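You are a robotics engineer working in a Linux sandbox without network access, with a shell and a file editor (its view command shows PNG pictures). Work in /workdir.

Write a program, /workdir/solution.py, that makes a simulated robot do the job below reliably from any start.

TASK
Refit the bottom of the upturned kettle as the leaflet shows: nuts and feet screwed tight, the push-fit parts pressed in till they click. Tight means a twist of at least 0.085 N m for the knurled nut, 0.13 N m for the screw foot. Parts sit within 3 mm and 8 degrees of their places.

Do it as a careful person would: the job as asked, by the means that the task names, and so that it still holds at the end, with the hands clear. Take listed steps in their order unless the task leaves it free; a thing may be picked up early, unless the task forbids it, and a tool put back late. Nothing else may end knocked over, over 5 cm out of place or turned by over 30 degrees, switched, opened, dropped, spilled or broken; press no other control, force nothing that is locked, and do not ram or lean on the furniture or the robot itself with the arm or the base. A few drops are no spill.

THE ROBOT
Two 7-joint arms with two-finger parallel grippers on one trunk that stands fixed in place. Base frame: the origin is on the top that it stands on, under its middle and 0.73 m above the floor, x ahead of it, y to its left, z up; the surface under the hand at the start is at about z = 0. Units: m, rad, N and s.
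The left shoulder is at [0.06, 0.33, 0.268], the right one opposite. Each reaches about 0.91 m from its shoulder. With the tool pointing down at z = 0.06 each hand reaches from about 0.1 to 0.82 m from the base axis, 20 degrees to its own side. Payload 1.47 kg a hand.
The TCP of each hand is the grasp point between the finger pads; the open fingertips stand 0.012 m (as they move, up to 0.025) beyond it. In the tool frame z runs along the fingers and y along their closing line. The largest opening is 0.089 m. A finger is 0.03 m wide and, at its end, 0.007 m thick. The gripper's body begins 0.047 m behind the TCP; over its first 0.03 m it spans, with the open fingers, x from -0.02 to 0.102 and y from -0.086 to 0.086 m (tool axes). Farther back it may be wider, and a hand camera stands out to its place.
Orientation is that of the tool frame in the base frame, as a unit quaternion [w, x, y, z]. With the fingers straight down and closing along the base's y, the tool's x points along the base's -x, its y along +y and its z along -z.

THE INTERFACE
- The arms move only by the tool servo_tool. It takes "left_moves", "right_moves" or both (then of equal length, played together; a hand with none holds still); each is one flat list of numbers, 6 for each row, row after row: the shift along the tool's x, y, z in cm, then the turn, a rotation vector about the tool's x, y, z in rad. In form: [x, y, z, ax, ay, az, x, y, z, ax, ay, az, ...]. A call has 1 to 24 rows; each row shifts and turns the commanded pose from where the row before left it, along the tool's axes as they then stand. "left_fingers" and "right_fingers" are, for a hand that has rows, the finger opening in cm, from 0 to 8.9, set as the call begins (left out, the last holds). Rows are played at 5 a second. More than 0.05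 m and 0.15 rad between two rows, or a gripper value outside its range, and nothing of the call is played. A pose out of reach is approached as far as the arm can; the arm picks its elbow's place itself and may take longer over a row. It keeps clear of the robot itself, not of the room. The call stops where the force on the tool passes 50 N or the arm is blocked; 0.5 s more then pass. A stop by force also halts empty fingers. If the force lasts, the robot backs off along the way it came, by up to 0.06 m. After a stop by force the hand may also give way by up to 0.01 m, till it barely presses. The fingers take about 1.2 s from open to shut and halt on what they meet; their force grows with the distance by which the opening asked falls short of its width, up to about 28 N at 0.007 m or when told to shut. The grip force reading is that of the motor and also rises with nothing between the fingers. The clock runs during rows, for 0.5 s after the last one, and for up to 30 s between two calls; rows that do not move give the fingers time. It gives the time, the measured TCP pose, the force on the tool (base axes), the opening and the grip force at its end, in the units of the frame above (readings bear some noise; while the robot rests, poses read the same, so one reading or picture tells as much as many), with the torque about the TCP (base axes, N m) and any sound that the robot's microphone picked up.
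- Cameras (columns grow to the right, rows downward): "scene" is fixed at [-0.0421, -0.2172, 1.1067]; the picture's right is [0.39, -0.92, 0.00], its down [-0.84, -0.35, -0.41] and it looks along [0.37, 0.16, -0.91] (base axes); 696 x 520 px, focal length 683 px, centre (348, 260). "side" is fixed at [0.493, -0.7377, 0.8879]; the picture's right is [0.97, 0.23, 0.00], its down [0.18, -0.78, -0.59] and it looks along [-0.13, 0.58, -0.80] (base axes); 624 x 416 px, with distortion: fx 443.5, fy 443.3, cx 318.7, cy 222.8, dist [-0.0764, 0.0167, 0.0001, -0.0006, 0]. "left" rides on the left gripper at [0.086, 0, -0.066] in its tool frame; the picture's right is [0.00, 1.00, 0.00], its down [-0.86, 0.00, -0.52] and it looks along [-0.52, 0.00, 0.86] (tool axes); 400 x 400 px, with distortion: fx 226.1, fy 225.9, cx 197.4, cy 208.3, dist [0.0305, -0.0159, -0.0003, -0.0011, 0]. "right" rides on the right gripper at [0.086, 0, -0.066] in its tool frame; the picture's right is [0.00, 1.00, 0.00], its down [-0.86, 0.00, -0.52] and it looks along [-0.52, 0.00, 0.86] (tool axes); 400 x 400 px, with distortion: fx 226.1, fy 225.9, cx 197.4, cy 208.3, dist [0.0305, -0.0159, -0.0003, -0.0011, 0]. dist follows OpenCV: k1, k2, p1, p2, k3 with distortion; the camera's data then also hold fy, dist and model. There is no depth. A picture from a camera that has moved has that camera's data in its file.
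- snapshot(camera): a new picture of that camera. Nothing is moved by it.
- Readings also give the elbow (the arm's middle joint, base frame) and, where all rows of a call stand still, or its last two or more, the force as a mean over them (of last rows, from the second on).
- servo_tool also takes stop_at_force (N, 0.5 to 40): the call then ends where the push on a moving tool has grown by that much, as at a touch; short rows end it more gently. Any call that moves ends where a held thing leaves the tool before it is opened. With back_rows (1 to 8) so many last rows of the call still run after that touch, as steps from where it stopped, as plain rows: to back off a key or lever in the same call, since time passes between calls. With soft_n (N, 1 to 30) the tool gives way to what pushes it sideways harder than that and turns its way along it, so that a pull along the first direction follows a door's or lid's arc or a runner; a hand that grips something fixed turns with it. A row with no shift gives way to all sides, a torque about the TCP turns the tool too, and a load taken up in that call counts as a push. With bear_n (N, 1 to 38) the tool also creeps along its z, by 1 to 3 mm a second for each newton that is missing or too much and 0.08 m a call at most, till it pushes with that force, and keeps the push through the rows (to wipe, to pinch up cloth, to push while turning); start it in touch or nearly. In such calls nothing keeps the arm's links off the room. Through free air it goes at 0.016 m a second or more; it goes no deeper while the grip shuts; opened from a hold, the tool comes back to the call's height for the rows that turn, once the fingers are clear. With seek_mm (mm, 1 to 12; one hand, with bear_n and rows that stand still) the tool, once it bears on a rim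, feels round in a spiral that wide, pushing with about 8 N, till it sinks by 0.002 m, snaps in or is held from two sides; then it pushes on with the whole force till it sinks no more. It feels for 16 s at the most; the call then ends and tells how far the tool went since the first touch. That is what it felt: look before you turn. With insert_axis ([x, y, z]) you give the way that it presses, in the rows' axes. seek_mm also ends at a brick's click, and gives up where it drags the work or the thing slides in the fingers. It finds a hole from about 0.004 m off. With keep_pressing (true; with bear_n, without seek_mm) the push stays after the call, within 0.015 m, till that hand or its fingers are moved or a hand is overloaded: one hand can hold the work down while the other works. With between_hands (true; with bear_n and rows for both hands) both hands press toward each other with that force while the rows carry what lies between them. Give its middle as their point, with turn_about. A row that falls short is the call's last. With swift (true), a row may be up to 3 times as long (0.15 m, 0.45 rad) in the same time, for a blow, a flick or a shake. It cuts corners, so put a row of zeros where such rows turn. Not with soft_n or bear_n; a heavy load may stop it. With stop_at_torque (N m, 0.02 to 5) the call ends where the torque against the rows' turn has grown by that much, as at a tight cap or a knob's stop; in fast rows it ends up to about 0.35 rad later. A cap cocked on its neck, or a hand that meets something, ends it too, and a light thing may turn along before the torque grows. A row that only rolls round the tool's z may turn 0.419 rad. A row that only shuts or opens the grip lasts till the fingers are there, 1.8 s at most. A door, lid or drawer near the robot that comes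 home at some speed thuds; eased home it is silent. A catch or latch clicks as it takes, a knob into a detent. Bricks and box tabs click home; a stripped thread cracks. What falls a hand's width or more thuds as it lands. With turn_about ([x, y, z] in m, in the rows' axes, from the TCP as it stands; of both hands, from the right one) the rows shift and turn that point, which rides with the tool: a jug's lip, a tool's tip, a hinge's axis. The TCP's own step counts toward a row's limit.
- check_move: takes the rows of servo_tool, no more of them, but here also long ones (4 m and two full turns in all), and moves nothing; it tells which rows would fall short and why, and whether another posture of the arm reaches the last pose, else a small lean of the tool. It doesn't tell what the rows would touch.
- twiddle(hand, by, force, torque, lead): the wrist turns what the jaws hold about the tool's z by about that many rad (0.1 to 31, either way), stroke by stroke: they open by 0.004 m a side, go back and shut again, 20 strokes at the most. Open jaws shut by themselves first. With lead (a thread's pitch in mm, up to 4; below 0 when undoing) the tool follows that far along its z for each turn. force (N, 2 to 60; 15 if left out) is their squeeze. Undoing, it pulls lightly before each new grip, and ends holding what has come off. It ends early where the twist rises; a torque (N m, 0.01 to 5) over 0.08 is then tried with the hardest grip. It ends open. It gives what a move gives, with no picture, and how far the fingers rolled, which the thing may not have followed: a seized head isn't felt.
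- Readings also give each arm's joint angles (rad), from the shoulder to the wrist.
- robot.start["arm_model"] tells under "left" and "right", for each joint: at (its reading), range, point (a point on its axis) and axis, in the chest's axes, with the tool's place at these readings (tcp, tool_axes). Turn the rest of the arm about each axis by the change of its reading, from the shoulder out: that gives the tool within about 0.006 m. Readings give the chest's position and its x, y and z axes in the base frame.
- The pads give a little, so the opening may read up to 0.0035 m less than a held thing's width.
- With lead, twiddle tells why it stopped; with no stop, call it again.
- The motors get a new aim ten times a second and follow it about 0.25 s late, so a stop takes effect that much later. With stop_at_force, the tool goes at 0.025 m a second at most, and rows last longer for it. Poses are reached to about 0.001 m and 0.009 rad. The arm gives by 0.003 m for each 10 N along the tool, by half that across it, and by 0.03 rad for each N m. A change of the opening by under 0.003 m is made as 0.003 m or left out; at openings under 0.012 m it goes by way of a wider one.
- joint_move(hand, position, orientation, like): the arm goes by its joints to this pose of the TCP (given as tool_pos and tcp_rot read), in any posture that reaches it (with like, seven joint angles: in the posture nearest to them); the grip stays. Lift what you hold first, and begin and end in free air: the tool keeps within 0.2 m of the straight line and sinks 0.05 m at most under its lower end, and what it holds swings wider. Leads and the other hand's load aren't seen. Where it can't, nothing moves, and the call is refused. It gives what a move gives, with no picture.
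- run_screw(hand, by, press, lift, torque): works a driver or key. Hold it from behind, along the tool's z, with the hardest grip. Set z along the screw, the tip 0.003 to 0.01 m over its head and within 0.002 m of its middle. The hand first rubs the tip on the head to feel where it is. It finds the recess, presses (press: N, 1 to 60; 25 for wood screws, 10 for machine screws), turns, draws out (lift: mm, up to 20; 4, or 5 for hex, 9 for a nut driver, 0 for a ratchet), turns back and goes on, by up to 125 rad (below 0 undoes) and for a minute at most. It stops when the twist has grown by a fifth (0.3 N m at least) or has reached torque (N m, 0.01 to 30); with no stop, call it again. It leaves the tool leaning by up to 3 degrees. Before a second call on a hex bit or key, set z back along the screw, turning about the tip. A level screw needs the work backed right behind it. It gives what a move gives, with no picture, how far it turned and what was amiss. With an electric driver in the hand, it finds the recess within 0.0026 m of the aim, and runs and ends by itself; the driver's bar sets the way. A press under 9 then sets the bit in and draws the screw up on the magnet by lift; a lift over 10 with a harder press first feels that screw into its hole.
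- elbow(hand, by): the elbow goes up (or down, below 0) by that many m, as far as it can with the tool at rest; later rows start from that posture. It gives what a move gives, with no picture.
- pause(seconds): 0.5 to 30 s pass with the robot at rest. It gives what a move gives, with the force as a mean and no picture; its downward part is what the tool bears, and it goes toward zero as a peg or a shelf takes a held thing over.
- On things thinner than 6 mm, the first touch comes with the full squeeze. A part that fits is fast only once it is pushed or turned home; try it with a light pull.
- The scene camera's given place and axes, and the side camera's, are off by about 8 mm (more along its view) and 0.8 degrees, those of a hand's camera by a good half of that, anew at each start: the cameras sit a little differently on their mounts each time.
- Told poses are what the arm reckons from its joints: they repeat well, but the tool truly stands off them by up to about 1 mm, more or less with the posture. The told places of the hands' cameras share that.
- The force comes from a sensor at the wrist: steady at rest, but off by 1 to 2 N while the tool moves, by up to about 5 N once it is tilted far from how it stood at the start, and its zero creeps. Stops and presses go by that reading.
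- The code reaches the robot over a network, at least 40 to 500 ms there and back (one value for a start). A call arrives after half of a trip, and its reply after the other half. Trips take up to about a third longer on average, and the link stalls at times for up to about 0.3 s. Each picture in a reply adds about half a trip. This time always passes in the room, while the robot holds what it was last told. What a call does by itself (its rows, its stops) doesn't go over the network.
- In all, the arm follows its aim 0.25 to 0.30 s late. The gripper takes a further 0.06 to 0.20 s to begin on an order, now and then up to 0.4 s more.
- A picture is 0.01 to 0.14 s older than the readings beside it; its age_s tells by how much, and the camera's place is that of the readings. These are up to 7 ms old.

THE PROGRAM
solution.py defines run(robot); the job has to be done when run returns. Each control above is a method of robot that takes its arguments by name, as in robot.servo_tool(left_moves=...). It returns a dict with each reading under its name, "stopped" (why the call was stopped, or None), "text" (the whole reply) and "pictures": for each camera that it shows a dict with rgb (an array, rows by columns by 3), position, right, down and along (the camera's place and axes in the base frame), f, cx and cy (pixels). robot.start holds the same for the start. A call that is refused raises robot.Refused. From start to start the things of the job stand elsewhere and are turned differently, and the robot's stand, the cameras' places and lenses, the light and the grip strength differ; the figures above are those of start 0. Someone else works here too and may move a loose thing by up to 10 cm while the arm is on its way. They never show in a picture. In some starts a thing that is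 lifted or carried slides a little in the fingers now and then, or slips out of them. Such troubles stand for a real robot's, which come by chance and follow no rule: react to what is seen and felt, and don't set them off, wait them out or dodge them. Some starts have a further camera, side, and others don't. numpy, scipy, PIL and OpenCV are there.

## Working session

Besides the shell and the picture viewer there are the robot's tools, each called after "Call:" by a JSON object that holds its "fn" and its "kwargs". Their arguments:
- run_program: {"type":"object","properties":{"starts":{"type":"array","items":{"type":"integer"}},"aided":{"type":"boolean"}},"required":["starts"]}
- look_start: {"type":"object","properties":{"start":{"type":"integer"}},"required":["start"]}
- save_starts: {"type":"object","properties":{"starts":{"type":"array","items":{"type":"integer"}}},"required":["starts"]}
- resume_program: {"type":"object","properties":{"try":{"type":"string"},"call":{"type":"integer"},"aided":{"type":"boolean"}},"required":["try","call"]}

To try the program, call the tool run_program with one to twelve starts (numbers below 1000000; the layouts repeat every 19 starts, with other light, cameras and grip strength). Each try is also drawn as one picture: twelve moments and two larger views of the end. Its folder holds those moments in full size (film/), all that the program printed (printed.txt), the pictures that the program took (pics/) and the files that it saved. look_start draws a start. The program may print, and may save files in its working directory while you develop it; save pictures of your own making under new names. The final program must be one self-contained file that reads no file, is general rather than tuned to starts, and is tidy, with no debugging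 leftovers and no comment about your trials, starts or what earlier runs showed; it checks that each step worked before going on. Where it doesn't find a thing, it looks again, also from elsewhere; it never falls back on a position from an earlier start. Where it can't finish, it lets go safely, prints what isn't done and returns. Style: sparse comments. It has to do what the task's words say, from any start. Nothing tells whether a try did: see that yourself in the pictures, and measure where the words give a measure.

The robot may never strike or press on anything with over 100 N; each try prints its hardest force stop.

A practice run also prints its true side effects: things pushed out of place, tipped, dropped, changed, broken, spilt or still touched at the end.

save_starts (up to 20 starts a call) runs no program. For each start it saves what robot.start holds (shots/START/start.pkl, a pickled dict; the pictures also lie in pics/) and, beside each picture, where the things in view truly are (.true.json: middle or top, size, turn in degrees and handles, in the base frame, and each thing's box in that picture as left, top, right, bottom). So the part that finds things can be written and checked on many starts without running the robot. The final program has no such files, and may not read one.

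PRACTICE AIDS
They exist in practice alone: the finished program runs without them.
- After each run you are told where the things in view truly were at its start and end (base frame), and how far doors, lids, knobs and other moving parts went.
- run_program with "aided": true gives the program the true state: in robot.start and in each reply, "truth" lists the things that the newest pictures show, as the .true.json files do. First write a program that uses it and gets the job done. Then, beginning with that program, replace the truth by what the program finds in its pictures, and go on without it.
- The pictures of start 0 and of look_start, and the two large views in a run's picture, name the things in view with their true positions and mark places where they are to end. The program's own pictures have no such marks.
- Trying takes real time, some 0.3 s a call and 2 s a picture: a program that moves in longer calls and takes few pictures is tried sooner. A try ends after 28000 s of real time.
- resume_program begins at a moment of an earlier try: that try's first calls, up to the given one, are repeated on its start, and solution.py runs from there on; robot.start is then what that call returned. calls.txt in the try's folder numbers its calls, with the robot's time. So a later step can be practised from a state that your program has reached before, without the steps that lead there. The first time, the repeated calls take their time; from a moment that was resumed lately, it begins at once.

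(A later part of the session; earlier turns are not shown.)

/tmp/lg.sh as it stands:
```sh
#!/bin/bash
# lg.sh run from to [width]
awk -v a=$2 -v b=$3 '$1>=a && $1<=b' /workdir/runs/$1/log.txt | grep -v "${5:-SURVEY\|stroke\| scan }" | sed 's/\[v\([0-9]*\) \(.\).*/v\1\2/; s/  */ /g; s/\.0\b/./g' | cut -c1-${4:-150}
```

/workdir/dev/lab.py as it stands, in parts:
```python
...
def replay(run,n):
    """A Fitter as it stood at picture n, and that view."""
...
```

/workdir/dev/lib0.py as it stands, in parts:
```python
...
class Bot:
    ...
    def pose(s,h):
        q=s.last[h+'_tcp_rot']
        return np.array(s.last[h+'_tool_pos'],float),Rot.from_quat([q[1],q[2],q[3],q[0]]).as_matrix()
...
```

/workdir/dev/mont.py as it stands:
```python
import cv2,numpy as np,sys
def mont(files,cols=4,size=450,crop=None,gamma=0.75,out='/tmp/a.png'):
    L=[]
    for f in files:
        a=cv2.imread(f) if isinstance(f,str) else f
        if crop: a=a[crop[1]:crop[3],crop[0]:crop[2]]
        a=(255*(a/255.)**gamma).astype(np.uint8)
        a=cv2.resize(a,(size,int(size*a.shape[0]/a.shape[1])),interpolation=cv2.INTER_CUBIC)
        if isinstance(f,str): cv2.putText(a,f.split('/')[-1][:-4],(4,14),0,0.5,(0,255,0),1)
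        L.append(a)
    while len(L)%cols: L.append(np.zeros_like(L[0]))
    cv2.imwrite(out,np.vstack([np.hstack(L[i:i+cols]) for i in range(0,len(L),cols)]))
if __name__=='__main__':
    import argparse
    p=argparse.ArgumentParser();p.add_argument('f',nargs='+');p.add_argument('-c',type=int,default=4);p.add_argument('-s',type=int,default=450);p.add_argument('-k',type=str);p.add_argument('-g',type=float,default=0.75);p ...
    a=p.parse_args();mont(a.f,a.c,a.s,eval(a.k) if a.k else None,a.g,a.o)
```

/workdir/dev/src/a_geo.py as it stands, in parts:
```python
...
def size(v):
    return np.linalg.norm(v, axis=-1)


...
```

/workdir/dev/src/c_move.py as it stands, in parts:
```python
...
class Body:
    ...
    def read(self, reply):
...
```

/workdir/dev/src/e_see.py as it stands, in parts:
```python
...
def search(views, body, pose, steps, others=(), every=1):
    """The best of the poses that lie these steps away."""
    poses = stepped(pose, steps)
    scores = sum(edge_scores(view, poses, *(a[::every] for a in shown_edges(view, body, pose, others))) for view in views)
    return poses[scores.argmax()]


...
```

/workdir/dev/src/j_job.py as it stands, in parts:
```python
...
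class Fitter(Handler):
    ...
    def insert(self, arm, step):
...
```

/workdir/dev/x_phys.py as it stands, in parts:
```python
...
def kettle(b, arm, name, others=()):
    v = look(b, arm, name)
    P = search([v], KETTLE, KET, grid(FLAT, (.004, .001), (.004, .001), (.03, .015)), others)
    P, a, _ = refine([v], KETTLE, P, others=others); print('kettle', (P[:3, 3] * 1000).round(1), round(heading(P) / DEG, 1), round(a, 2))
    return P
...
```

```bash
cd /workdir && /tmp/lg.sh 035_start7 1336 1420 220 XXXX | head -50; cat /tmp/m1.py /tmp/z1.py; python3 /tmp/m1.py 035_start7 "[101,102,103,104,105,106,107,108]" 4 380
```

```text
 1336.6 941 v100r
 1336.6 941 kettle [ 406.64 -120.01] -91.3 0.74
 1336.6 941 STEP switch arm
 1336.6 941 plan switch arm left cost 2.36 1.32 lean 20 [0. 1. 0.] [ 145. -187.6 5. ] [0. 1. 0.]
 1348.9 947 v101l
 1348.9 947 scan []
 1355.7 951 v102l
 1355.7 951 scan [('switch arm', [145., -188., 5.], 0.74)]
 1359.9 955 v103l
 1359.9 955 scan []
 1368.5 961 v104l
 1368.5 961 scan [('switch arm', [145., -188., 5.], 0.84)]
 1372.5 965 v105l
 1372.5 965 scan []
 1380.4 970 v106l
 1380.4 970 scan [('screw foot', [233., -294., 7.], 0.61)]
 1385.6 974 v107l
 1385.6 974 scan []
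 1385.6 974 SURVEY left 194 left 1578 83
 1392. 977 v108l
 1392. 977 scan [('switch arm', [144., -187., 5.], 0.74), ('screw foot', [234., -297., 7.], 0.79)]
 1398.1 982 v109l
 1398.1 982 scan [('switch arm', [145., -188., 5.], 0.84)]
 1401.9 986 v110l
 1401.9 986 scan []
 1410.4 992 v111l
 1410.4 992 scan [('screw foot', [233., -294., 7.], 0.63)]
 1415.7 996 v112l
 1415.7 996 scan []
 1415.7 996 SURVEY left 224 left 1578 94
import sys;sys.path.insert(0,'/workdir/dev')
from lab import *
run=sys.argv[1];ns=eval(sys.argv[2])
ims=[]
for n in ns:
    p=load(f'/workdir/runs/{run}/v{n:03d}.pkl');im=np.ascontiguousarray(p['rgb'][:,:,::-1]);cv2.putText(im,str(n),(4,14),0,.5,(0,255,0),1);ims.append(im)
mont(ims,int(sys.argv[3]),int(sys.argv[4]),gamma=.8)
import sys;sys.path.insert(0,'/workdir/dev')
from lab import *
# z1.py run "[n..]" kind crop zoom cols : crop round the true place of a kind, with the believed held pose drawn
run,ns,kind,crop,zoom,cols=sys.argv[1],eval(sys.argv[2]),sys.argv[3],int(sys.argv[4]),int(sys.argv[5]),int(sys.argv[6])
ims=[]
for n in ns:
    b,v=replay(run,n);c=[q for q in v.truth or [] if kind in q['name']]
    q=min(c,key=lambda q:size(np.array(q['centre'])-v.tool[:3,3])) if c else None
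    centre=v.project(np.array(q['centre'])) if q else np.array([200,220])
    im=np.ascontiguousarray(draw(v,v.held if len(sys.argv)>7 else [],zoom,crop,centre));cv2.putText(im,f"{n} t{q['tilt'] if q else '-'}",(4,14),0,.5,(0,255,0),1);ims.append(im)
    if q: print(n,q['centre'],q['tilt'],q['foot_top_z'])
mont(ims,cols,crop*zoom,gamma=.7)
```

View /tmp/a.png

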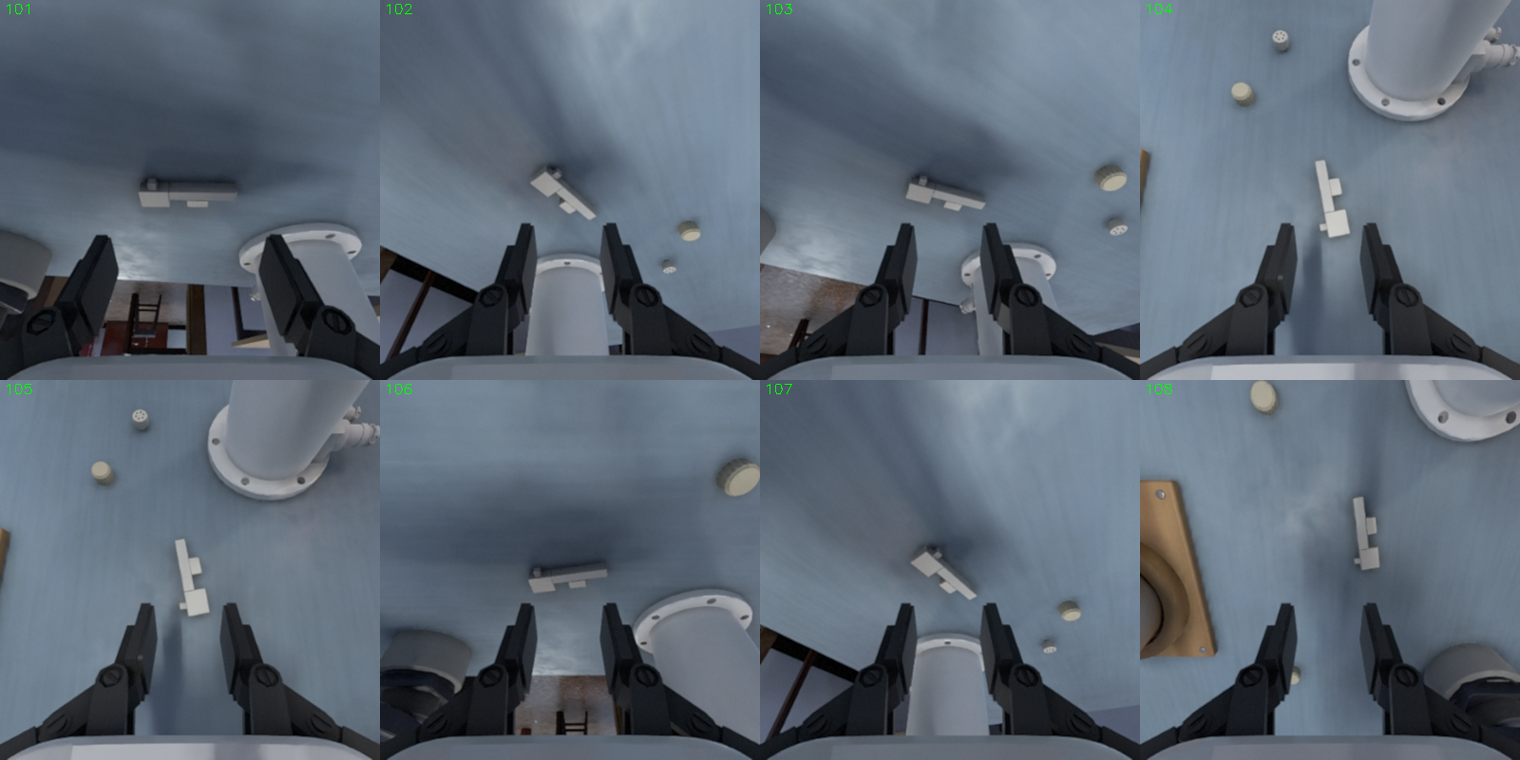

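```bash
cd /workdir && cat /tmp/q1.py; sed -n 1,80p dev/lab.py
```

```text
import sys;sys.path.insert(0,'/workdir/dev')
from lab import *
ims=[]
for run,n,kind in eval(sys.argv[1]):
    b,v=replay(run,n);clear=b.table_mask(v);ev=Evidence(v,clear);k=KN[kind]
    print(run,n,[tdesc(t) for t in ev.things()])
    votes=ev.votes[k.paint]
    _,_,stats,centres=cv2.connectedComponentsWithStats(cv2.morphologyEx(np.uint8(votes>0.35),cv2.MORPH_CLOSE,np.ones((3,3))))
    for area,px in zip(stats[1:,4],centres[1:]):
        print(' blob',area,px.round(),[(round(s),T[2,:3].round(0),round(float(ev.quality(k,c,st)),2)) for s,_,T,c,st in ev.candidates(k,px,area)])
    ims+=[np.uint8(v.rgb[:,:,::-1]*(.5+.5*clear[...,None])),np.uint8(np.dstack([ev.filled,votes,ev.votes['brass']])*127+128)]
mont(ims,4,400,gamma=.8)
import os;os.environ.setdefault('OMP_NUM_THREADS','1');os.environ.setdefault('OPENBLAS_NUM_THREADS','1')
import glob,pickle,time,sys,json
for _f in sorted(glob.glob('/workdir/dev/src/*.py')): exec(compile(open(_f).read(),_f,'exec'))
sys.path.insert(0,'/workdir/dev')
from mont import mont
def load(f): return pickle.load(open(f,'rb'))
CAL0=dict(zip(('left','right'),load('/workdir/dev/cal0.pkl')))
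class Snap: pass
def state(p):
    st=p['state'];h=min(('left','right'),key=lambda h:size(np.array(st[h+'_tool_pos'])-p['position']));a=Snap();w,x,y,z=st[h+'_tcp_rot']
    a.name=h;a.pose=at(*st[h+'_tool_pos']);a.pose[:3,:3]=Rotation.from_quat([x,y,z,w]).as_matrix();a.opening=min(st[h+'_gripper_width'],.0889);return a
def view0(f,cal=CAL0):
    p=load(f);a=state(p);v=View(p,cal[a.name],hand_solids(a));v.arm=a;return v
def draw(v,items,zoom=3,crop=None,centre=None):
    im=cv2.resize(np.uint8(v.rgb[:,:,::-1]),None,fx=zoom,fy=zoom,interpolation=cv2.INTER_CUBIC);allp=[]
    for k,(pose,body) in enumerate(items):
        uv=v.project(carry(pose,shown_edges(v,body,pose,[o for j,o in enumerate(items) if j!=k])[0]));allp.append(uv)
        for u in uv: cv2.circle(im,tuple(int(a*16) for a in (u+.5)*zoom-.5),13,[(0,255,0),(0,255,255),(255,0,255)][k%3],-1,cv2.LINE_AA,4)
    if crop:
        if centre is None: centre=(allp[0].min(0)+allp[0].max(0))/2 if len(allp[0]) else (200,200)
        c=np.clip(centre,crop/2,400-crop/2).astype(int)-crop//2; im=im[c[1]*zoom:(c[1]+crop)*zoom,c[0]*zoom:(c[0]+crop)*zoom]
    return im
KET=at(0.40485,-0.12038,0.1547,-np.pi/2)
def show(T): return f'{(T[:3,3]*1000).round(2)} yaw {heading(T)/DEG:.2f}'
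STARTS=list(range(19))+[19,22,27,1008,5003]
def sviews(i):
    s=load(f'/workdir/shots/{i}/start.pkl');out=[]
    for h in('left','right'):
        p=dict(s['pictures'][h]);p['state']=s;a=state(p);v=View(p,screens=hand_solids(a));v.arm=a;out.append(v)
    return out
def rview(run,n,lens=None):
    p=load(f'/workdir/runs/{run}/v{n:03d}.pkl');h=p['hand'];st=p['state']
    class R: pass
    r=R();r.start=dict(st);r.start['arm_model']=ARM_MODEL(run)
    b=Scene(r);arm=b.arms[h=='right'];arm.lens=p['lens'] if lens is None else lens[h]
    v=b.view(arm,p);v.truth=p['truth'];v.body=b;return v
def ARM_MODEL(run):
    return load('/workdir/shots/0/start.pkl')['arm_model']
RUNS=[f'032_start{i}' for i in (3,4,5,7,8,10,12,14,15,16,17,18)]
def scene_of(run): return load(f'/workdir/runs/{run}/scene.pkl')
def nviews(run): return len(glob.glob(f'/workdir/runs/{run}/v*.pkl'))
def sv(run,n,sc=None):
    sc=sc or scene_of(run);v=rview(run,n,sc['lens']);b=v.body
    b.kettle,b.leaflet,b.walls,b.room=sc['kettle'],sc['leaflet'],sc['walls'],sc['room'];return v
def note(*a): print(*a) if os.environ.get('V') else None
def called(*a): pass
def keep(*a): pass
KN={k.name:k for k in KINDS+[COVER]}
np.set_printoptions(precision=3,suppress=True,linewidth=170)
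def replay(run,n):
    """A Fitter as it stood at picture n, and that view."""
    p=load(f'/workdir/runs/{run}/v{n:03d}.pkl');sc=p['scene']
    class R: pass
    r=R();r.start=dict(p['state']);r.start['arm_model']=ARM_MODEL(run)
    f=f'/workdir/runs/{run}/model.pkl'
    if os.path.exists(f): r.start['arm_model']=load(f)
    b=Fitter(r);b.kettle,b.leaflet,b.walls,b.room,b.bare=sc['kettle'],sc['leaflet'],sc['walls'],sc['room'],sc['bare']
    b.fitted=STEPS[:sc['fitted']];b.loose=[Thing(KN[k],T,t) for k,T,t in sc['loose']]
    for a,q in zip(b.arms,sc['parking']): a.lens=sc['lens'][a.name];a.parking=q
    arm=b.arms[p['hand']=='right']
    if sc['held']: t=Thing(KN[sc['held'][0]],sc['held'][1],1);t.width=sc['held'][2];arm.hold(t)
    v=b.view(arm,p);v.truth=p['truth'];return b,v
def tdesc(t): return f"{t.kind.name} {(t.middle*1000).round()} z{t.pose[2,:3].round(0)} {t.trust:.2f}"
```

```bash
cd /workdir && sed -i 's/ev.quality(k,c,st)/ev.quality(k,c,st,False)/' /tmp/q1.py && python3 /tmp/q1.py "[('035_start7',n,'switch arm') for n in (101,103,105,106)]"
```

```text
035_start7 101 ['switch arm [ 144. -187.    5.] z[0. 1. 0.] 0.38', 'holder [-184. -266.    8.] z[0. 0. 1.] 0.29', 'switch arm [-269. -221.    5.] z[ 0. -1.  0.] 0.43']
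 blob 1393 [188. 206.] [(566, array([0., 0., 1.]), 0.1), (832, array([0., 1., 0.]), 0.38), (636, array([ 0., -1.,  0.]), 0.11), (654, array([ 0.,  0., -1.]), 0.19)]
 blob 2 [180. 198.] []
 blob 3 [229. 209.] []
 blob 6 [126. 320.] []
 blob 96 [175. 324.] [(80, array([0., 0., 1.]), 0.1), (67, array([0., 1., 0.]), 0.37), (68, array([ 0., -1.,  0.]), 0.43), (73, array([ 0.,  0., -1.]), 0.22)]
 blob 51 [129. 324.] [(52, array([0., 0., 1.]), -0.03), (40, array([0., 1., 0.]), -0.0), (41, array([ 0., -1.,  0.]), -0.03), (49, array([ 0.,  0., -1.]), -0.03)]
035_start7 103 ['switch arm [ 144. -187.    5.] z[0. 1. 0.] 0.60', 'screw foot [ 233. -295.    7.] z[0. 0. 1.] 0.66', 'vent cap [ 198. -359.    7.] z[0. 0. 1.] 0.69']
 blob 7 [352. 186.] []
 blob 1222 [190. 207.] [(848, array([0., 0., 1.]), 0.39), (906, array([0., 1., 0.]), 0.6), (789, array([ 0., -1.,  0.]), 0.42), (875, array([ 0.,  0., -1.]), 0.5)]
 blob 261 [375. 239.] []
035_start7 105 ['switch arm [ 145. -187.    5.] z[0. 1. 0.] 0.84', 'screw foot [ 233. -296.    7.] z[0. 0. 1.] 0.81', 'vent cap [ 198. -362.    7.] z[0. 0. 1.] 0.81']
 blob 289 [148.  41.] []
 blob 86 [394.  54.] []
 blob 20 [390.  64.] []
 blob 2 [106.  85.] []
 blob 1 [102.  86.] []
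 blob 7 [96. 95.] []
 blob 1620 [200. 212.] [(933, array([0., 0., 1.]), 0.34), (1250, array([0., 1., 0.]), 0.84), (871, array([ 0., -1.,  0.]), 0.26), (888, array([ 0.,  0., -1.]), 0.34)]
035_start7 106 ['screw foot [ 233. -294.    7.] z[0. 0. 1.] 0.61', 'switch arm [ 145. -187.    5.] z[0. 1. 0.] 0.42']
 blob 2 [388.  86.] []
 blob 2 [392.  87.] []
 blob 12 [364. 100.] []
 blob 7 [354. 105.] []
 blob 1 [360. 115.] []
 blob 934 [189. 211.] [(543, array([0., 0., 1.]), 0.19), (649, array([0., 1., 0.]), 0.42), (520, array([ 0., -1.,  0.]), 0.24), (614, array([ 0.,  0., -1.]), 0.35)]
 blob 3 [209. 203.] []
 blob 2 [216. 204.] []
```

View /tmp/a.png

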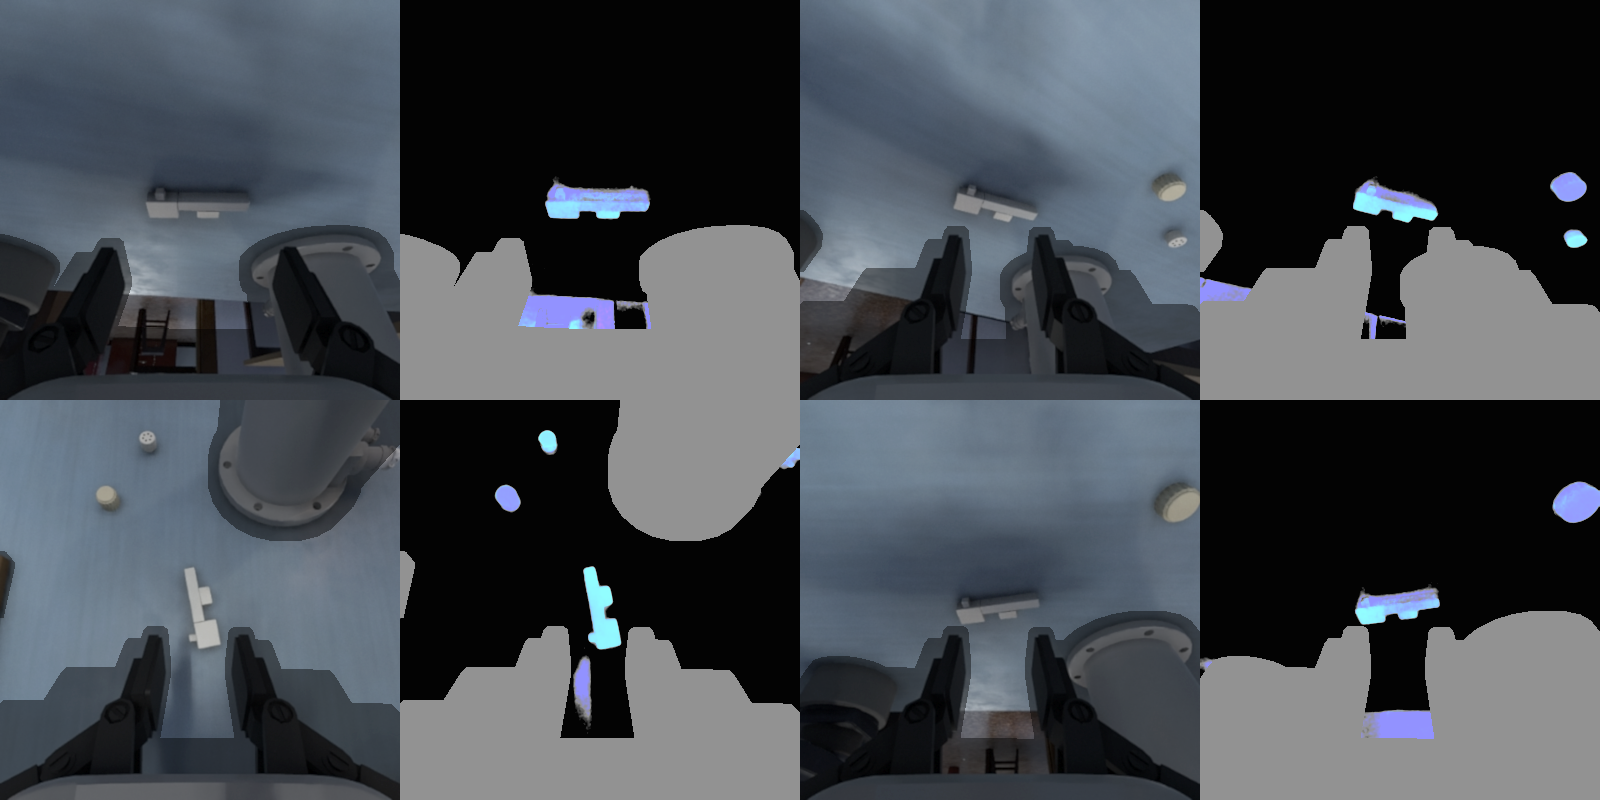

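```bash
cd /workdir && cat > /tmp/t.py <<'E'
import sys;sys.path.insert(0,'/workdir/dev')
from lab import *
for n in range(101,112):
    b,v=replay('035_start7',n);print(n,round(size(v.pose[:3,3]-(0.145,-0.1876,0.005)),3))
print(b.arms[0].lens[:3,3],b.arms[1].lens[:3,3])
E
python3 /tmp/t.py; cat dev/src/i_grasp.py
```

```text
101 0.165
102 0.201
103 0.201
104 0.201
105 0.201
106 0.201
107 0.201
108 0.226
109 0.201
110 0.201
111 0.201
[ 0.    -0.001 -0.01 ] [-0.    -0.    -0.001]


# ---------------------------------------------------------------- planning grasps

PAD_GAP = 1.7 * MM


class Plan:
    """A way to a tool pose: by the joints to the hover pose, then straight in."""

    def __init__(self, cost, arm, goal, hover, posture, opening, tag):
        self.cost, self.arm, self.goal, self.hover, self.posture, self.opening, self.tag = cost, arm, goal, hover, posture, opening, tag
        self.way = (hover - goal)[:3, 3] / apart(hover, goal)


class Grasp:
    """A tool pose in a part's frame; lay is the turn to set the part down in, None where it goes to the kettle."""

    def __init__(self, pose, width, cost=0.0, lay=None):
        self.pose, self.width, self.cost, self.lay = pose, width, cost, lay
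        self.onward = None


def closings(kind, up):
    """The level lines that a part can be pinched along: prism, frame (y along the line, z up) and width."""
    for prism, axes in kind.pinches:
        low, high = bounds(prism)
        if axes != "r":
            lines = [np.eye(3)["xyz".index(axis)] for axis in axes]
        elif abs(up[2]) > 0.7:
            lines = np.c_[np.cos(ROUND), np.sin(ROUND), 0 * ROUND][:12]
        else:
            lines = [np.cross(UP, up) / size(up[:2])]
        for line in lines:
            if abs(line @ up) < 0.45:
                ahead = np.cross(line, up) / size(np.cross(line, up))
                T = at(*(low + high) / 2)
                T[:3, :3] = np.c_[ahead, line, np.cross(ahead, line)]
                yield prism, T, 2 * prism[0, 2] if axes == "r" else np.abs(line) @ (high - low)


def fitting_grasps(step):
    """Grasps from straight above on the upright part."""
    for _, T, width in closings(step.kind, UP):
        if width < 0.05:
            for half in 0, np.pi:
                yield Grasp(at(*T[:2, 3], step.tip + fingertip(width), heading(T) + half) @ DOWN, width)


def moving_grasps(thing, righting, cramped=False):
    """Grasps to set a part down elsewhere: as it lies or, with the hand leaning one way and then the other,
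    a quarter turn nearer upright. For a cramped place there are also grasps with the pads' edges."""
    kind, up = thing.kind, thing.pose[2, :3]
    filling = carry(inv(thing.pose), thing.filling())
    face = np.mgrid[-16:16.1, 0:1, -16:16.1].reshape(3, -1).T * MM
    aside, deep = np.mgrid[-20:20.1, -5:14:0.5].reshape(2, -1) * MM
    zones = np.digitize(aside, (-0.012, -0.006, 0.006, 0.012)) * 2 + (deep > 0.003) if cramped else 0 * aside
    for prism, T, width in closings(kind, up):
        touch = face[depth(prism, carry(T, face + (0, width / 2 - 0.25 * MM, 0))) < 0]
        points = carry(inv(T), filling)
        turns = [0] if not righting else [turn for turn in (np.pi / 2, -np.pi / 2) if (spin(y=turn) @ inv(T))[2, 2] > up[2] + 0.5]
        for turn in turns:
            leans = -np.sign(turn) * np.array([30, 36, 45, 54, 60]) if turn else np.array([0, 20, -20, 35, -35, 50, -50, 60, -60])
            for lean in leans * DEG:
                x, _, z = (touch @ spin(y=lean)[:3, :3]).T
                covered = ((np.abs(x - aside[:, None]) < PAD - MM) & (z > -deep[:, None]) & (z < 0.024 - deep[:, None])).sum(1) / len(touch)
                before, after = (-aside * np.sin(a) - deep * np.cos(a) - PAD * abs(np.sin(a)) - carry(spin(y=b), points)[:, 2].min()
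                                 for a, b in ((lean, 0), (lean + turn, turn)))
                drop = np.maximum(PAD_GAP - after, 0)
                cost = 0.7 / (covered + 0.02) + 20 * np.abs(aside) + 0.8 * lean ** 2 + (drop > 0) + drop * (300 + 900 * (kind.extent[2] > 0.02))
                cost += 3 * (kind is PILOT and width > 0.02)
                for floor, zone in itertools.product((PAD_GAP,) if turn or cramped else (PAD_GAP, 0.005, 0.008), set(zones)):
                    allowed = (before >= floor) & (covered > 0.13) & (zones == zone)
                    i = np.where(allowed, cost, np.inf).argmin()
                    if allowed[i]:
                        for half in 0, np.pi:
                            pose = T @ spin(y=lean) @ at(aside[i], 0, fingertip(width) - deep[i], half) @ DOWN
                            lay = (spin(y=turn) @ inv(T) if turn else thing.pose).copy()
                            lay[:3, 3] = 0
                            if carry(at(z=drop[i]) @ kind.resting(lay) @ pose, palm_balls(width + 0.012)[:, :3]).T[2].min() > 0.026:
                                yield Grasp(pose, width, cost[i], lay)


class Planner(Scene):
    def __init__(self, robot):
        super().__init__(robot)
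        self.seating = {}
        self.tried = []

    def fine_gap(self, poses, opening):
        """How far the hand keeps from everything but the table under its fingers."""
        near = [thing.solid for thing in self.loose if size(poses[:, :3, 3] - thing.middle).min() < 0.2]
        solids = self.room + near + [(self.kettle, KETTLE_BULK), (self.kettle, self.assembly())]
        fingers, palm = finger_balls(opening), palm_balls(opening)
        return np.minimum(clearance(solids, carry(poses, fingers[:, :3]), fingers[:, 3], 0.01),
                          clearance(solids + [TABLE], carry(poses, palm[:, :3]), palm[:, 3] + 0.004, 0.01))

    def plans(self, arms, goals, opening, costs=None, tags=None):
        """Plans for those tool poses that can be reached, straight down or along the fingers."""
        goals = np.array(goals)
        gaps = self.fine_gap(goals, opening)
        free = np.flatnonzero(gaps > 0.3 * MM)
        leaning = free[goals[free, 2, 2] > -0.98]
        index, ways = np.r_[free, leaning], np.vstack([np.tile(UP, (len(free), 1)), -goals[leaning, :3, 2]])
        if not len(index):
            return []
        goals, gaps, rise = goals[index], gaps[index], np.full(len(index), 0.05)
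        for _ in range(12):
            cramped = self.hand_gap(arms[0], moved(goals, ways * rise[:, None]), opening) < 0.012
            rise += 0.01 * cramped
            if not cramped.any():
                break
        for share in 0.12, 0.3, 0.5, 0.75:
            gaps = np.minimum(gaps, self.fine_gap(moved(goals, ways * rise[:, None] * share), opening))
        keep = np.flatnonzero(~cramped & (gaps > 0.3 * MM))
        hovers = moved(goals, ways * rise[:, None])
        out = []
        for arm in arms if len(keep) else []:
            for k, q, cost in zip(keep, *self.postures(arm, hovers[keep], opening, [goals[keep]])):
                cost += 400 * max(0.0055 - gaps[k], 0) + 8 * rise[k] + (0 if costs is None else costs[index[k]])
                cost += sum(3 for old in self.tried if old.arm is arm and apart(old.goal, goals[k]) < 0.025 and size(turn_of(inv(old.goal) @ goals[k])) < 0.5)
                if np.isfinite(cost):
                    out.append(Plan(cost, arm, goals[k], hovers[k], q, opening, index[k] if tags is None else tags[index[k]]))
        return out

    def stands_at(self, arm, pose):
        return apart(arm.pose, pose) < 0.016 and size(turn_of(inv(arm.pose) @ pose)) < 0.22

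    def cheapest(self, plans):
        """The best plan; one whose hover pose the hand already has counts for more."""
        return min(filter(None, plans), key=lambda plan: plan.cost - 1.5 * self.stands_at(plan.arm, plan.hover), default=None)

    def seat_plans(self, arms, step, grasp):
        """Plans to bring a part in this grasp to its seat, at each turn that suits it."""
        yaws = np.arange(0, 2 * np.pi - 0.01, step.kind.period or 15 * DEG)
        return self.plans(arms, [self.kettle @ step.seat @ at(yaw=yaw) @ grasp.pose for yaw in yaws], grasp.width + 0.006)

    def best_grasp(self, thing, grasps, arms):
        best = None
        grasps = sorted(grasps, key=lambda grasp: grasp.cost)
        for margin, extra in (0.012, 0), (0.007, 2.5):
            for first in range(0, len(grasps), 48):
                for width in {round(grasp.width, 4) for grasp in grasps[first:first + 48]}:
                    some = [grasp for grasp in grasps[first:first + 48] if round(grasp.width, 4) == width]
                    if best is None or some[0].cost + extra < best.cost + 1:
                        costs = [grasp.cost + extra for grasp in some]
                        plans = self.plans(arms, [thing.pose @ grasp.pose for grasp in some], min(width + margin, 0.0885), costs, some)
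                        best = self.cheapest(plans + [best])
        return best

    def seating_grasps(self, arm, step):
        """The grasps with which an arm can bring the step's part to its seat."""
        if self.seating.get(arm, (None,))[0] is not step:
            grasps, onward, load, arm.load = list(fitting_grasps(step)), {}, arm.load, arm.load[:0]
            for grasp in grasps:
                key = round((heading(grasp.pose) + 1e-3) % step.kind.period, 2) if step.kind.period else 0
                if key not in onward:
                    onward[key] = min(self.seat_plans([arm], step, grasp), key=lambda plan: plan.cost, default=None)
                grasp.onward = onward[key]
                grasp.cost = grasp.onward.cost if grasp.onward else np.inf
            self.seating[arm], arm.load = (step, [grasp for grasp in grasps if grasp.onward]), load
        return self.seating[arm][1]

    def plan_grasp(self, thing, step):
        """The grasp that takes a part to its seat or, failing that, one that brings it nearer to being so taken."""
        plan = None
        if not thing.propped:
            righting = [] if thing.upright else list(moving_grasps(thing, True))
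            choices = [self.seating_grasps(arm, step) if thing.upright else righting for arm in self.arms]
            plan = self.cheapest([self.best_grasp(thing, grasps, [arm]) for arm, grasps in zip(self.arms, choices)])
        excess = plan.cost - min(grasp.cost for grasps in choices for grasp in grasps) if plan else np.inf
        if excess > 2.5 + 3 * thing.shifts:
            shift = self.best_grasp(thing, moving_grasps(thing, False), self.arms)
            if shift and shift.cost + 0.5 < excess:
                return shift
        return plan or self.best_grasp(thing, moving_grasps(thing, False, True), self.arms)

    def free_spots(self, arms, kind):
        """Bare places on the table with room for the hand, the best first."""
        radius = size(kind.extent[:2]) / 2
        tall = self.room + [(self.kettle, KETTLE_HULL)] + [(at(*arm.base), shape(disc(150, 0, 300))) for arm in self.arms]
        column = self.cells[:, None] + UP * np.array([[0.01], [0.15]])
        roomy = clearance(tall, column, 0.0, 0.16)
        around = clearance([thing.solid for thing in self.loose], column[:, :1], radius, 0.06)
        bare = np.array([self.bare[size(self.cells - cell) < radius + 0.022].all() for cell in self.cells])
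        cost = 1.5 * size((self.cells - arms[0].pose[:3, 3])[:, :2]) - 7 * roomy - 14 * around
        cost += sum(5 * np.maximum(np.abs(size(self.cells - arm.base) - 0.38) - 0.08, 0) for arm in arms)
        cost += 3 * ~bare + 9 * (around < 0.02) + 9 * (roomy < 0.05 + radius)
        spots = []
        for _ in range(6):
            spots.append((self.cells[cost.argmin()], cost.min()))
            cost = cost + 9 * (size(self.cells - spots[-1][0]) < 0.07)
        return spots

    def onward_costs(self, step, places, resting):
        """What it costs to take a part again from each place."""
        if resting[2, 2] > 0.97:
            options = [(arm, grasp) for arm in self.arms for grasp in self.seating_grasps(arm, step)[:4 if step.kind.period else 1]]
        else:
            grasps = sorted(moving_grasps(Thing(step.kind, resting, 1), True), key=lambda grasp: grasp.cost)
            options = [(arm, grasp) for arm in self.arms for grasp in grasps[:3]]
        costs, loads = np.full(len(places), 15.0), [arm.load for arm in self.arms]
        for arm, grasp in options:
            arm.load = arm.load[:0]
            for plan in self.plans([arm], places @ resting @ grasp.pose, min(grasp.width + 0.012, 0.0885)):
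                costs[plan.tag] = min(costs[plan.tag], plan.cost + grasp.cost)
        self.arms[0].load, self.arms[1].load = loads
        return costs if step.kind.period or abs(resting[2, 2]) < 0.97 else np.repeat(costs.reshape(-1, 12).min(1), 12)

    def plan_put(self, arm, step, lay):
        """Where to set the held part down, so that it can be taken well from there. The plan's tag is the part as it will lie."""
        held = arm.held
        resting = held.kind.resting(lay)
        tool = resting @ inv(held.pose)
        drop = max(PAD_GAP - 0.7 * MM - carry(tool, [(x, 0, fingertip(held.width)) for x in (-PAD, PAD)])[:, 2].min(), 0)
        spots = self.free_spots([arm] if self.seating_grasps(arm, step) else [arm, self.other(arm)], held.kind)
        places = np.array([at(*spot[:2], 0, yaw) for spot, _ in spots for yaw in ROUND[::2]])
        costs = np.repeat([cost for _, cost in spots], 12) + self.onward_costs(step, places, resting)
        things = [Thing(held.kind, place @ resting, 0.6) for place in places]
        plans = self.plans([arm], moved(places @ tool, drop * UP), min(held.width + 0.012, 0.0885), costs, things)
        if not plans:
            raise Trouble("no place to set the %s down" % held.kind.name)
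        return self.cheapest(plans)
```

```bash
cd /workdir && cat /tmp/ins.sh; for r in 035_start12 035_start2 035_start9 035_start13 035_start16; do echo == $r; awk '/STEP steam pipe/{f=1} /STEP pilot/{f=0} f' runs/$r/log.txt | grep -E " (over|down|work|laid|SEEK|TROUBLE) " | sed 's/  */ /g' | cut -c1-110; done
```

```text
#!/bin/bash
# ins.sh runprefix "STEP a" "STEP b"
cd /workdir; for r in $(ls runs | grep "^$1"); do echo -n "$r: "; awk "/STEP $2/{f=1} /STEP $3/{f=0} f" runs/$r/log.txt | grep ' down \[\| work\| laid\|SEEK\|clicked\| top ' | sed 's/\[ */[/; s/ *\]/]/' | awk '{k=$3; z=$5; for(i=4;i<=NF;i++) if($i ~ /\]$/ && $4!="pressed"){z=$i; break}; sub(/\]/,"",z); printf "%s%s:%s ", substr(k,1,1), (k=="work"||k=="clicked"?$4:($4=="pressed"?"p":"")), z}'; echo; done
== 035_start12
 411.7 291 over [ 0.23 0.14 17.2 ]
 413.7 292 down [-0.57 0.04 3.9 ] limit 10.7
 415.4 294 work 6 [-0.57 0.04 3.9 ] [-1.4 1.6 4.5]
 417.5 296 work 9 [-0.37 -0.36 4.5 ] [-0.7 2.2 8.1]
 419.6 298 work 12 [-0.07 -0.26 4.8 ] [-1.2 1.7 10.9]
 422.6 301 work 15 [0.03 0.04 4.9 ] [-2.3 2.4 14.5]
 424.7 303 work 18 [0.23 0.04 4.7 ] [-1.7 2.5 17.3]
 427.6 306 work 22 [ 0.43 -0.06 4.2 ] [-1.2 2.5 20.8]
 430.6 309 work 26 [1.43 1.04 3. ] [-1. 4. 24.3]
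 434.5 313 work 30 [1.03 0.64 2.5 ] [-0.1 2.7 28.4]
 436.6 315 work 30 [1.33 1.14 1.6 ] [-1. 1.6 29.7]
 437.8 316 laid [1.53 1.14 1. ] 0
== 035_start2
 439.7 302 over [-0.63 -0.2 17.4 ]
 441.8 303 down [0.77 0.2 1.9 ] limit 10.7
 446.4 308 work 6 [ 0.77 0. -1.1 ] [-1.7 0.6 5.6]
 450.9 313 laid [ 0.67 -0.2 -1.2 ] 0
== 035_start9
 493.6 336 over [-0.32 -0.08 16.8 ]
 496.1 337 down [ 0.18 -0.38 -0.9 ] limit 10.7
 501.5 343 laid [ 0.08 -0.58 -1. ] 0
== 035_start13
 578.1 352 over [ 0.18 -0.33 16.4 ]
 580.1 353 down [ 0.68 -0.13 5.4 ] limit 10.7
 582.0 355 work 6 [ 0.48 -0.13 4.8 ] [-0.7 -0.3 4.3]
 587.3 360 work 9 [ 0.78 -0.03 -0.7 ] [-1.9 -1.3 8.6]
 591.1 364 laid [ 0.68 -0.03 -0.8 ] 0
== 035_start16
 474.5 321 over [-1.00e-02 4.70e-01 1.67e+01]
 476.2 322 down [-0.51 0.27 8.6 ] limit 10.7
 484.9 331 work 6 [-0.21 0.07 -0.5 ] [-0.4 -1.6 5.7]
 489.7 336 laid [-0.11 -0.13 -0.7 ] 0
```

```bash
cd /workdir && for r in runs/03[345]_start*; do echo == $r $(awk '/STEP coupler seal/{f=1} /STEP switch arm/{f=0} f' $r/log.txt | grep -E " (down|top|TROUBLE) " | sed 's/  */ /g; s/^ *[0-9.]* [0-9]* //; s/limit.*//' | tr '\n' ';' | cut -c1-330); done
```

```text
== runs/033_start0 TROUBLE the coupler seal does not come right;TROUBLE the coupler seal does not come right;down [ 0.72 0.16 25.6 ] ;top [ 0.24 -0.28 23.04];top pressed -2.76 [-6.3 -0.2 21.3];TROUBLE the seal does not go down;
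== runs/033_start1 down [ 0.17 0.23 25.8 ] ;top [-0.06 0.14 20.34];top pressed -2.46 [-3.1 -1.7 21.1];
== runs/033_start6 down [ 0.38 -0.22 25.1 ] ;top [ 0.64 0.05 21.74];top pressed -2.26 [-4. -0.2 20.5];
== runs/034_start14 down [ 0.31 0.28 24.3 ] ;top [-0.12 -0.32 21.14];top pressed -1.36 [-2.4 4.7 25.1];
== runs/034_start17 TROUBLE the fingers did not close on the coupler seal;down [-0.46 -0.49 24.2 ] ;top [ 0.58 -0.64 21.94];top pressed 12.34 [-2.9 4.5 24.2];TROUBLE the seal does not go down;
== runs/034_start18
== runs/034_start3 down [-0.09 -0.1 24.6 ] ;top [ 1.000e-02 -3.000e-02 1.924e+01];top pressed -0.86 [-3.4 -2.9 24.1];
== runs/034_start7
== runs/034_start8
== runs/035_start10 down [-0.07 0.08 24.6 ] ;top [ 0.47 0.67 22.14];top pressed -0.66 [-3.2 -2.1 24.7];
== runs/035_start11 TROUBLE the fingers did not close on the coupler seal;down [-2.00e-02 -3.00e-01 2.43e+01] ;top [ 1.000e-02 -3.400e-01 2.424e+01];top pressed 14.24 [-0.7 -0.1 10. ];top [-0.02 0.15 14.59];top pressed -0.41 [-3.2 3. 24.7];
== runs/035_start12 down [ 0.57 -0.05 24.7 ] ;top [-0.61 -0.14 24.54];top pressed 0.64 [-4.1 -4. 24.4];top [0.47 0.44 1.19];top pressed 1.19 [-3.4 -2.1 18. ];
== runs/035_start13 down [ 0.42 -0.55 24.4 ] ;top [-0.46 -0.63 22.94];top pressed -0.16 [-2.8 3.6 24.7];
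== runs/035_start15 down [ 0.77 -0.5 24.5 ] ;top [ 0.13 -0.36 20.44];top pressed -0.16 [-2.8 2.9 24.7];
== runs/035_start16 down [-0.18 0.41 24.3 ] ;top [ 0.1 -0.38 23.74];top pressed -0.66 [-1.2 1.6 24.4];
== runs/035_start2 down [ 0.18 -0.28 24.5 ] ;top [-0.28 -0.32 22.54];top pressed 16.54 [-0.4 -0.7 10.7];top [ 0.24 0.14 16.59];top pressed -0.51 [-1.6 0.1 24.2];
== runs/035_start4 down [ 0.11 0.57 28.3 ] ;top [ 0.83 0.31 19.74];top pressed 12.84 [-3.8 -3.2 25.4];top [ 0.61 0.42 15.69];top pressed 12.79 [-1.3 0.2 24.8];top [ 0.06 -0.54 17.84];top pressed 13.04 [ 2.2 0.5 25.3];top [ 0.1 0.17 16.03];top pressed 12.93 [-0.6 -1.8 24.6];top [-0.02 0.37 16.77];top pressed 12.77 [-1. -4. 24.6];
== runs/035_start5 down [-0.09 0.03 24.4 ] ;top [ 0.34 -0.18 22.64];top pressed -0.56 [-4.1 2.9 20.5];
== runs/035_start7 down [ 0.68 0.09 24.4 ] ;top [-0.36 -0.5 24.34];top pressed -0.46 [-5.9 -1.9 25. ];
== runs/035_start8
== runs/035_start9 down [ 0.17 0.38 24.2 ] ;top [ 0.13 -0.47 21.64];top pressed -0.06 [-3.3 -4.1 21.9];
```

```bash
cd /workdir && ls dev; cat dev/x_keep.py; cat dev/build.sh; /tmp/lg.sh 035_start4 1270 1400 130 | tail -40; cat /tmp/z2.py
```

```text
b.sh
build.sh
c0.pkl
cal0.pkl
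carve.py
ed.py
fake.py
fit0.py
geo.py
k0.pkl
k1.pkl
ket.pkl
lab.py
leaf.pkl
lib0.py
mont.py
ov.py
pfit.py
pr.sh
src
t1.py
t10.py
t11.py
t12.py
t2.py
t3.py
t4.py
t5.py
t6.py
t7.py
t8.py
t9.py
vis.py
x1.py
x10.py
x11.py
x12.py
x13.py
x2.py
x3.py
x4.py
x5.py
x6.py
x7.py
x8.py
x9.py
x_common.py
x_keep.py
x_phys.py


import pickle, time, zlib
T0 = time.time(); DEVB = [None]; LOG = []
def note(*a):
    b = DEVB[0]
    line = '%7.1f %4d ' % (b.reply['time_s'], getattr(b, 'calls', 0)) if b else ''
    line += ' '.join(str(x) for x in a).replace('np.float64', '').replace('np.float32', '')
    LOG.append(line); open('log.txt', 'a').write(line + '\n')
def watch(b): DEVB[0] = b; pickle.dump(b.robot.start['arm_model'], open('model.pkl', 'wb'))
def called(b, control, a):
    b.calls = getattr(b, 'calls', 0) + 1
    r = b.reply; h = a.get('hand') or ('left' if 'left_moves' in a else 'right' if 'right_moves' in a else getattr(b, 'lasthand', 'left')); b.lasthand = h
    arm = b.arms[h == 'right']
    open('calls_dev.txt', 'a').write('%7.1f %4d %s %s p %s w %.1f g %.1f F %s M %s %s | %s | %s\n' % (r['time_s'], b.calls, control[:5], h[0], (arm.pose[:3, 3] * 1000).round(1), r[h + '_gripper_width'] * 1000, r[h + '_gripper_force'], arm.force, arm.torque,
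        {k: (len(v) // 6 if k.endswith('moves') else round(v, 2)) for k, v in a.items() if k not in ('hand', 'position', 'orientation', 'like')}, r['stopped'], r.get('heard')))
    if r.get('heard') and 'snap' not in str(r['heard']): note('HEARD', r['heard'])
    if r['stopped'] and 'stop_at_force' not in a and 'stop_at_torque' not in a: note('STOPPED', r['stopped'])
def keep(b, arm, reply, tag=''):
    b.n = getattr(b, 'n', 0) + 1; b.calls = getattr(b, 'calls', 0) + 1
    d = dict(reply['pictures'][arm.name]); d['state'] = {k: v for k, v in b.reply.items() if k not in ('pictures', 'text', 'truth')}
    d['truth'] = reply.get('truth'); d['hand'] = arm.name; d['lens'] = arm.lens
    d['scene'] = dict(kettle=b.kettle, leaflet=b.leaflet, walls=b.walls, room=b.room, lens={a.name: a.lens for a in b.arms}, fitted=len(b.fitted), parking=[a.parking for a in b.arms],
                      loose=[(t.kind.name, t.pose, t.trust) for t in b.loose], bare=b.bare, held=arm.held and (arm.held.kind.name, arm.held.pose, arm.held.width))
    pickle.dump(d, open('v%03d.pkl' % b.n, 'wb'))
    note('[v%03d %s real %.0f cpu %.0f]' % (b.n, arm.name, time.time() - T0, time.process_time()))
def report(b):
    print('sim %.0f real %.0f cpu %.0f' % (b.reply['time_s'], time.time() - T0, time.process_time()), 'seeks', sum('SEEK' in l for l in LOG))
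    for l in [l for l in LOG if 'TROUBLE' in l or 'HEARD' in l][:4]: print(l[:90])
#!/bin/bash
# build.sh [extra files...] : concatenates the sources into solution.py
cd /workdir/dev
cat "$@" > /workdir/solution.py
python3 -m py_compile /workdir/solution.py && rm -rf /workdir/__pycache__; wc -l /workdir/solution.py
 1287.5 891 v103r
 1287.5 891 kettle [406.66 -19.63] -90.98 0.66
 1287.5 891 STEP coupler seal
 1287.5 891 plan coupler seal right cost 3.46 1.71 lean 0 final [ 395.4 -195.3 5.3] [0. 0. 1.]
 1296.6 897 v104r
 1296.6 897 decide 1 False [(1.32, 'coupler seal', [0., 0., 1.])]
 1296.6 897 plan coupler seal right cost 3.2 1.71 lean 0 final [ 396. -196.8 5.3] [0. 0. 1.]
 1302.9 901 pick width 22. of 31. off [-0.33 0.14 -0.23]
 1304. 903 v105r
 1311.1 909 v106r
 1311.1 909 kettle [406.42 -19.24] -91.19 0.69
 1313.6 912 v107r
 1313.6 912 kettle [406.52 -19.65] -91.11 0.67
 1319.4 917 over [-0.09 0.57 29.8 ]
 1320.6 918 down [ 0.11 0.57 28.3 ] limit 25.3
 1330. 927 v108r
 1330. 927 kettle [406.37 -19.41] -91.14 0.63
 1335.7 931 top [ 0.83 0.31 19.74]
 1343.4 939 top pressed 12.84 [-3.8 -3.2 25.4]
 1352.4 948 v109r
 1352.4 948 kettle [406.59 -19.32] -91.01 0.68
 1357.2 951 top [ 0.61 0.42 15.69]
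 1364.3 959 top pressed 12.79 [-1.3 0.2 24.8]
 1373.7 969 v110r
 1373.7 969 kettle [406.54 -19.56] -90.77 0.61
 1381.6 975 top [ 0.06 -0.54 17.84]
 1389.4 984 top pressed 13.04 [ 2.2 0.5 25.3]
 1399.5 994 v111r
 1399.5 994 kettle [406.4 -19.17] -90.62 0.66
import sys;sys.path.insert(0,'/workdir/dev')
from lab import *
# zoom on a point of the kettle: [(run,n)], point mm, crop, zoom, cols
ims=[];pt=np.array(eval(sys.argv[2]))*MM;crop=int(sys.argv[3]);zoom=int(sys.argv[4])
for run,n in eval(sys.argv[1]):
    b,v=replay(run,n);c=v.project(carry(b.kettle,pt))
    im=draw(v,[],zoom,crop,c).copy();cv2.putText(im,f'{run[4:]} {n}',(3,14),0,.5,(0,255,0),1);ims.append(im)
mont(ims,int(sys.argv[5]),crop*zoom,gamma=.8)
```

```bash
cd /workdir && cat > /tmp/sl.py <<'E'
import sys;sys.path.insert(0,'/workdir/dev')
from lab import *
import re
out=[]
for f in sorted(glob.glob('/workdir/runs/03[345]_start*')):
    run=f.split('/')[-1];L=open(f+'/log.txt').read().split('\n');on=False;down=False
    for l in L:
        if 'STEP coupler seal' in l: on=True
        if 'STEP switch' in l: on=False
        if on and ' down [' in l: down=True
        m=re.search(r'\[v(\d+)',l)
        if on and down and m:
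            n=int(m.group(1));out.append((run,n));b,v=replay(run,n)
            q=[q for q in v.truth if 'seal' in q['name']]
            print(run,n,[(((np.array(x['centre'])-b.kettle[:3,3])*1000).round(1),x['tilt'],x['size'] if 'size' in x else '') for x in q]);break
print(out)
open('/tmp/sl.txt','w').write(str(out))
E
python3 /tmp/sl.py | grep -v '^\[' ; python3 /tmp/z2.py "$(cat /tmp/sl.txt)" "(0,0,45)" 90 3 6
```

```text
033_start0 178 [(array([ 1.2,  0.5, 45.3]), 10, [0.031, 0.031, 0.011])]
033_start1 136 [(array([-0. ,  0.5, 45.3]), 4, [0.031, 0.031, 0.011])]
033_start6 109 [(array([-0.1,  0.9, 45.3]), 10, [0.031, 0.031, 0.011])]
034_start14 87 [(array([ 0.7,  0.1, 45.3]), 6, [0.031, 0.031, 0.011])]
034_start17 96 [(array([-0.3, -0.1, 46.3]), 6, [0.031, 0.031, 0.011])]
034_start3 89 [(array([ 0. ,  0.6, 46.3]), 5, [0.031, 0.031, 0.011])]
035_start10 86 [(array([ 0.5,  0.4, 46.3]), 3, [0.031, 0.031, 0.011])]
035_start11 92 [(array([-0.2, -1.4, 46.3]), 6, [0.031, 0.031, 0.011])]
035_start12 83 [(array([ 0.4,  0.5, 45.3]), 6, [0.031, 0.031, 0.011])]
035_start13 95 [(array([ 0. , -0.7, 46.3]), 4, [0.031, 0.031, 0.011])]
035_start15 92 [(array([ 0.4,  1.8, 45.3]), 5, [0.031, 0.031, 0.011])]
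035_start16 85 [(array([ 0. ,  1.1, 45.3]), 6, [0.031, 0.031, 0.011])]
035_start2 80 [(array([ 0.7, -0.1, 45.3]), 5, [0.031, 0.031, 0.011])]
035_start4 108 [(array([-1.5,  0.7, 45.3]), 11, [0.031, 0.031, 0.011])]
035_start5 96 [(array([-0.1,  0.3, 46.3]), 0, [0.031, 0.031, 0.011])]
035_start7 99 [(array([ 0.3, -0.8, 46.3]), 8, [0.031, 0.031, 0.011])]
035_start9 96 [(array([ 0. , -0. , 46.3]), 4, [0.031, 0.031, 0.011])]
```

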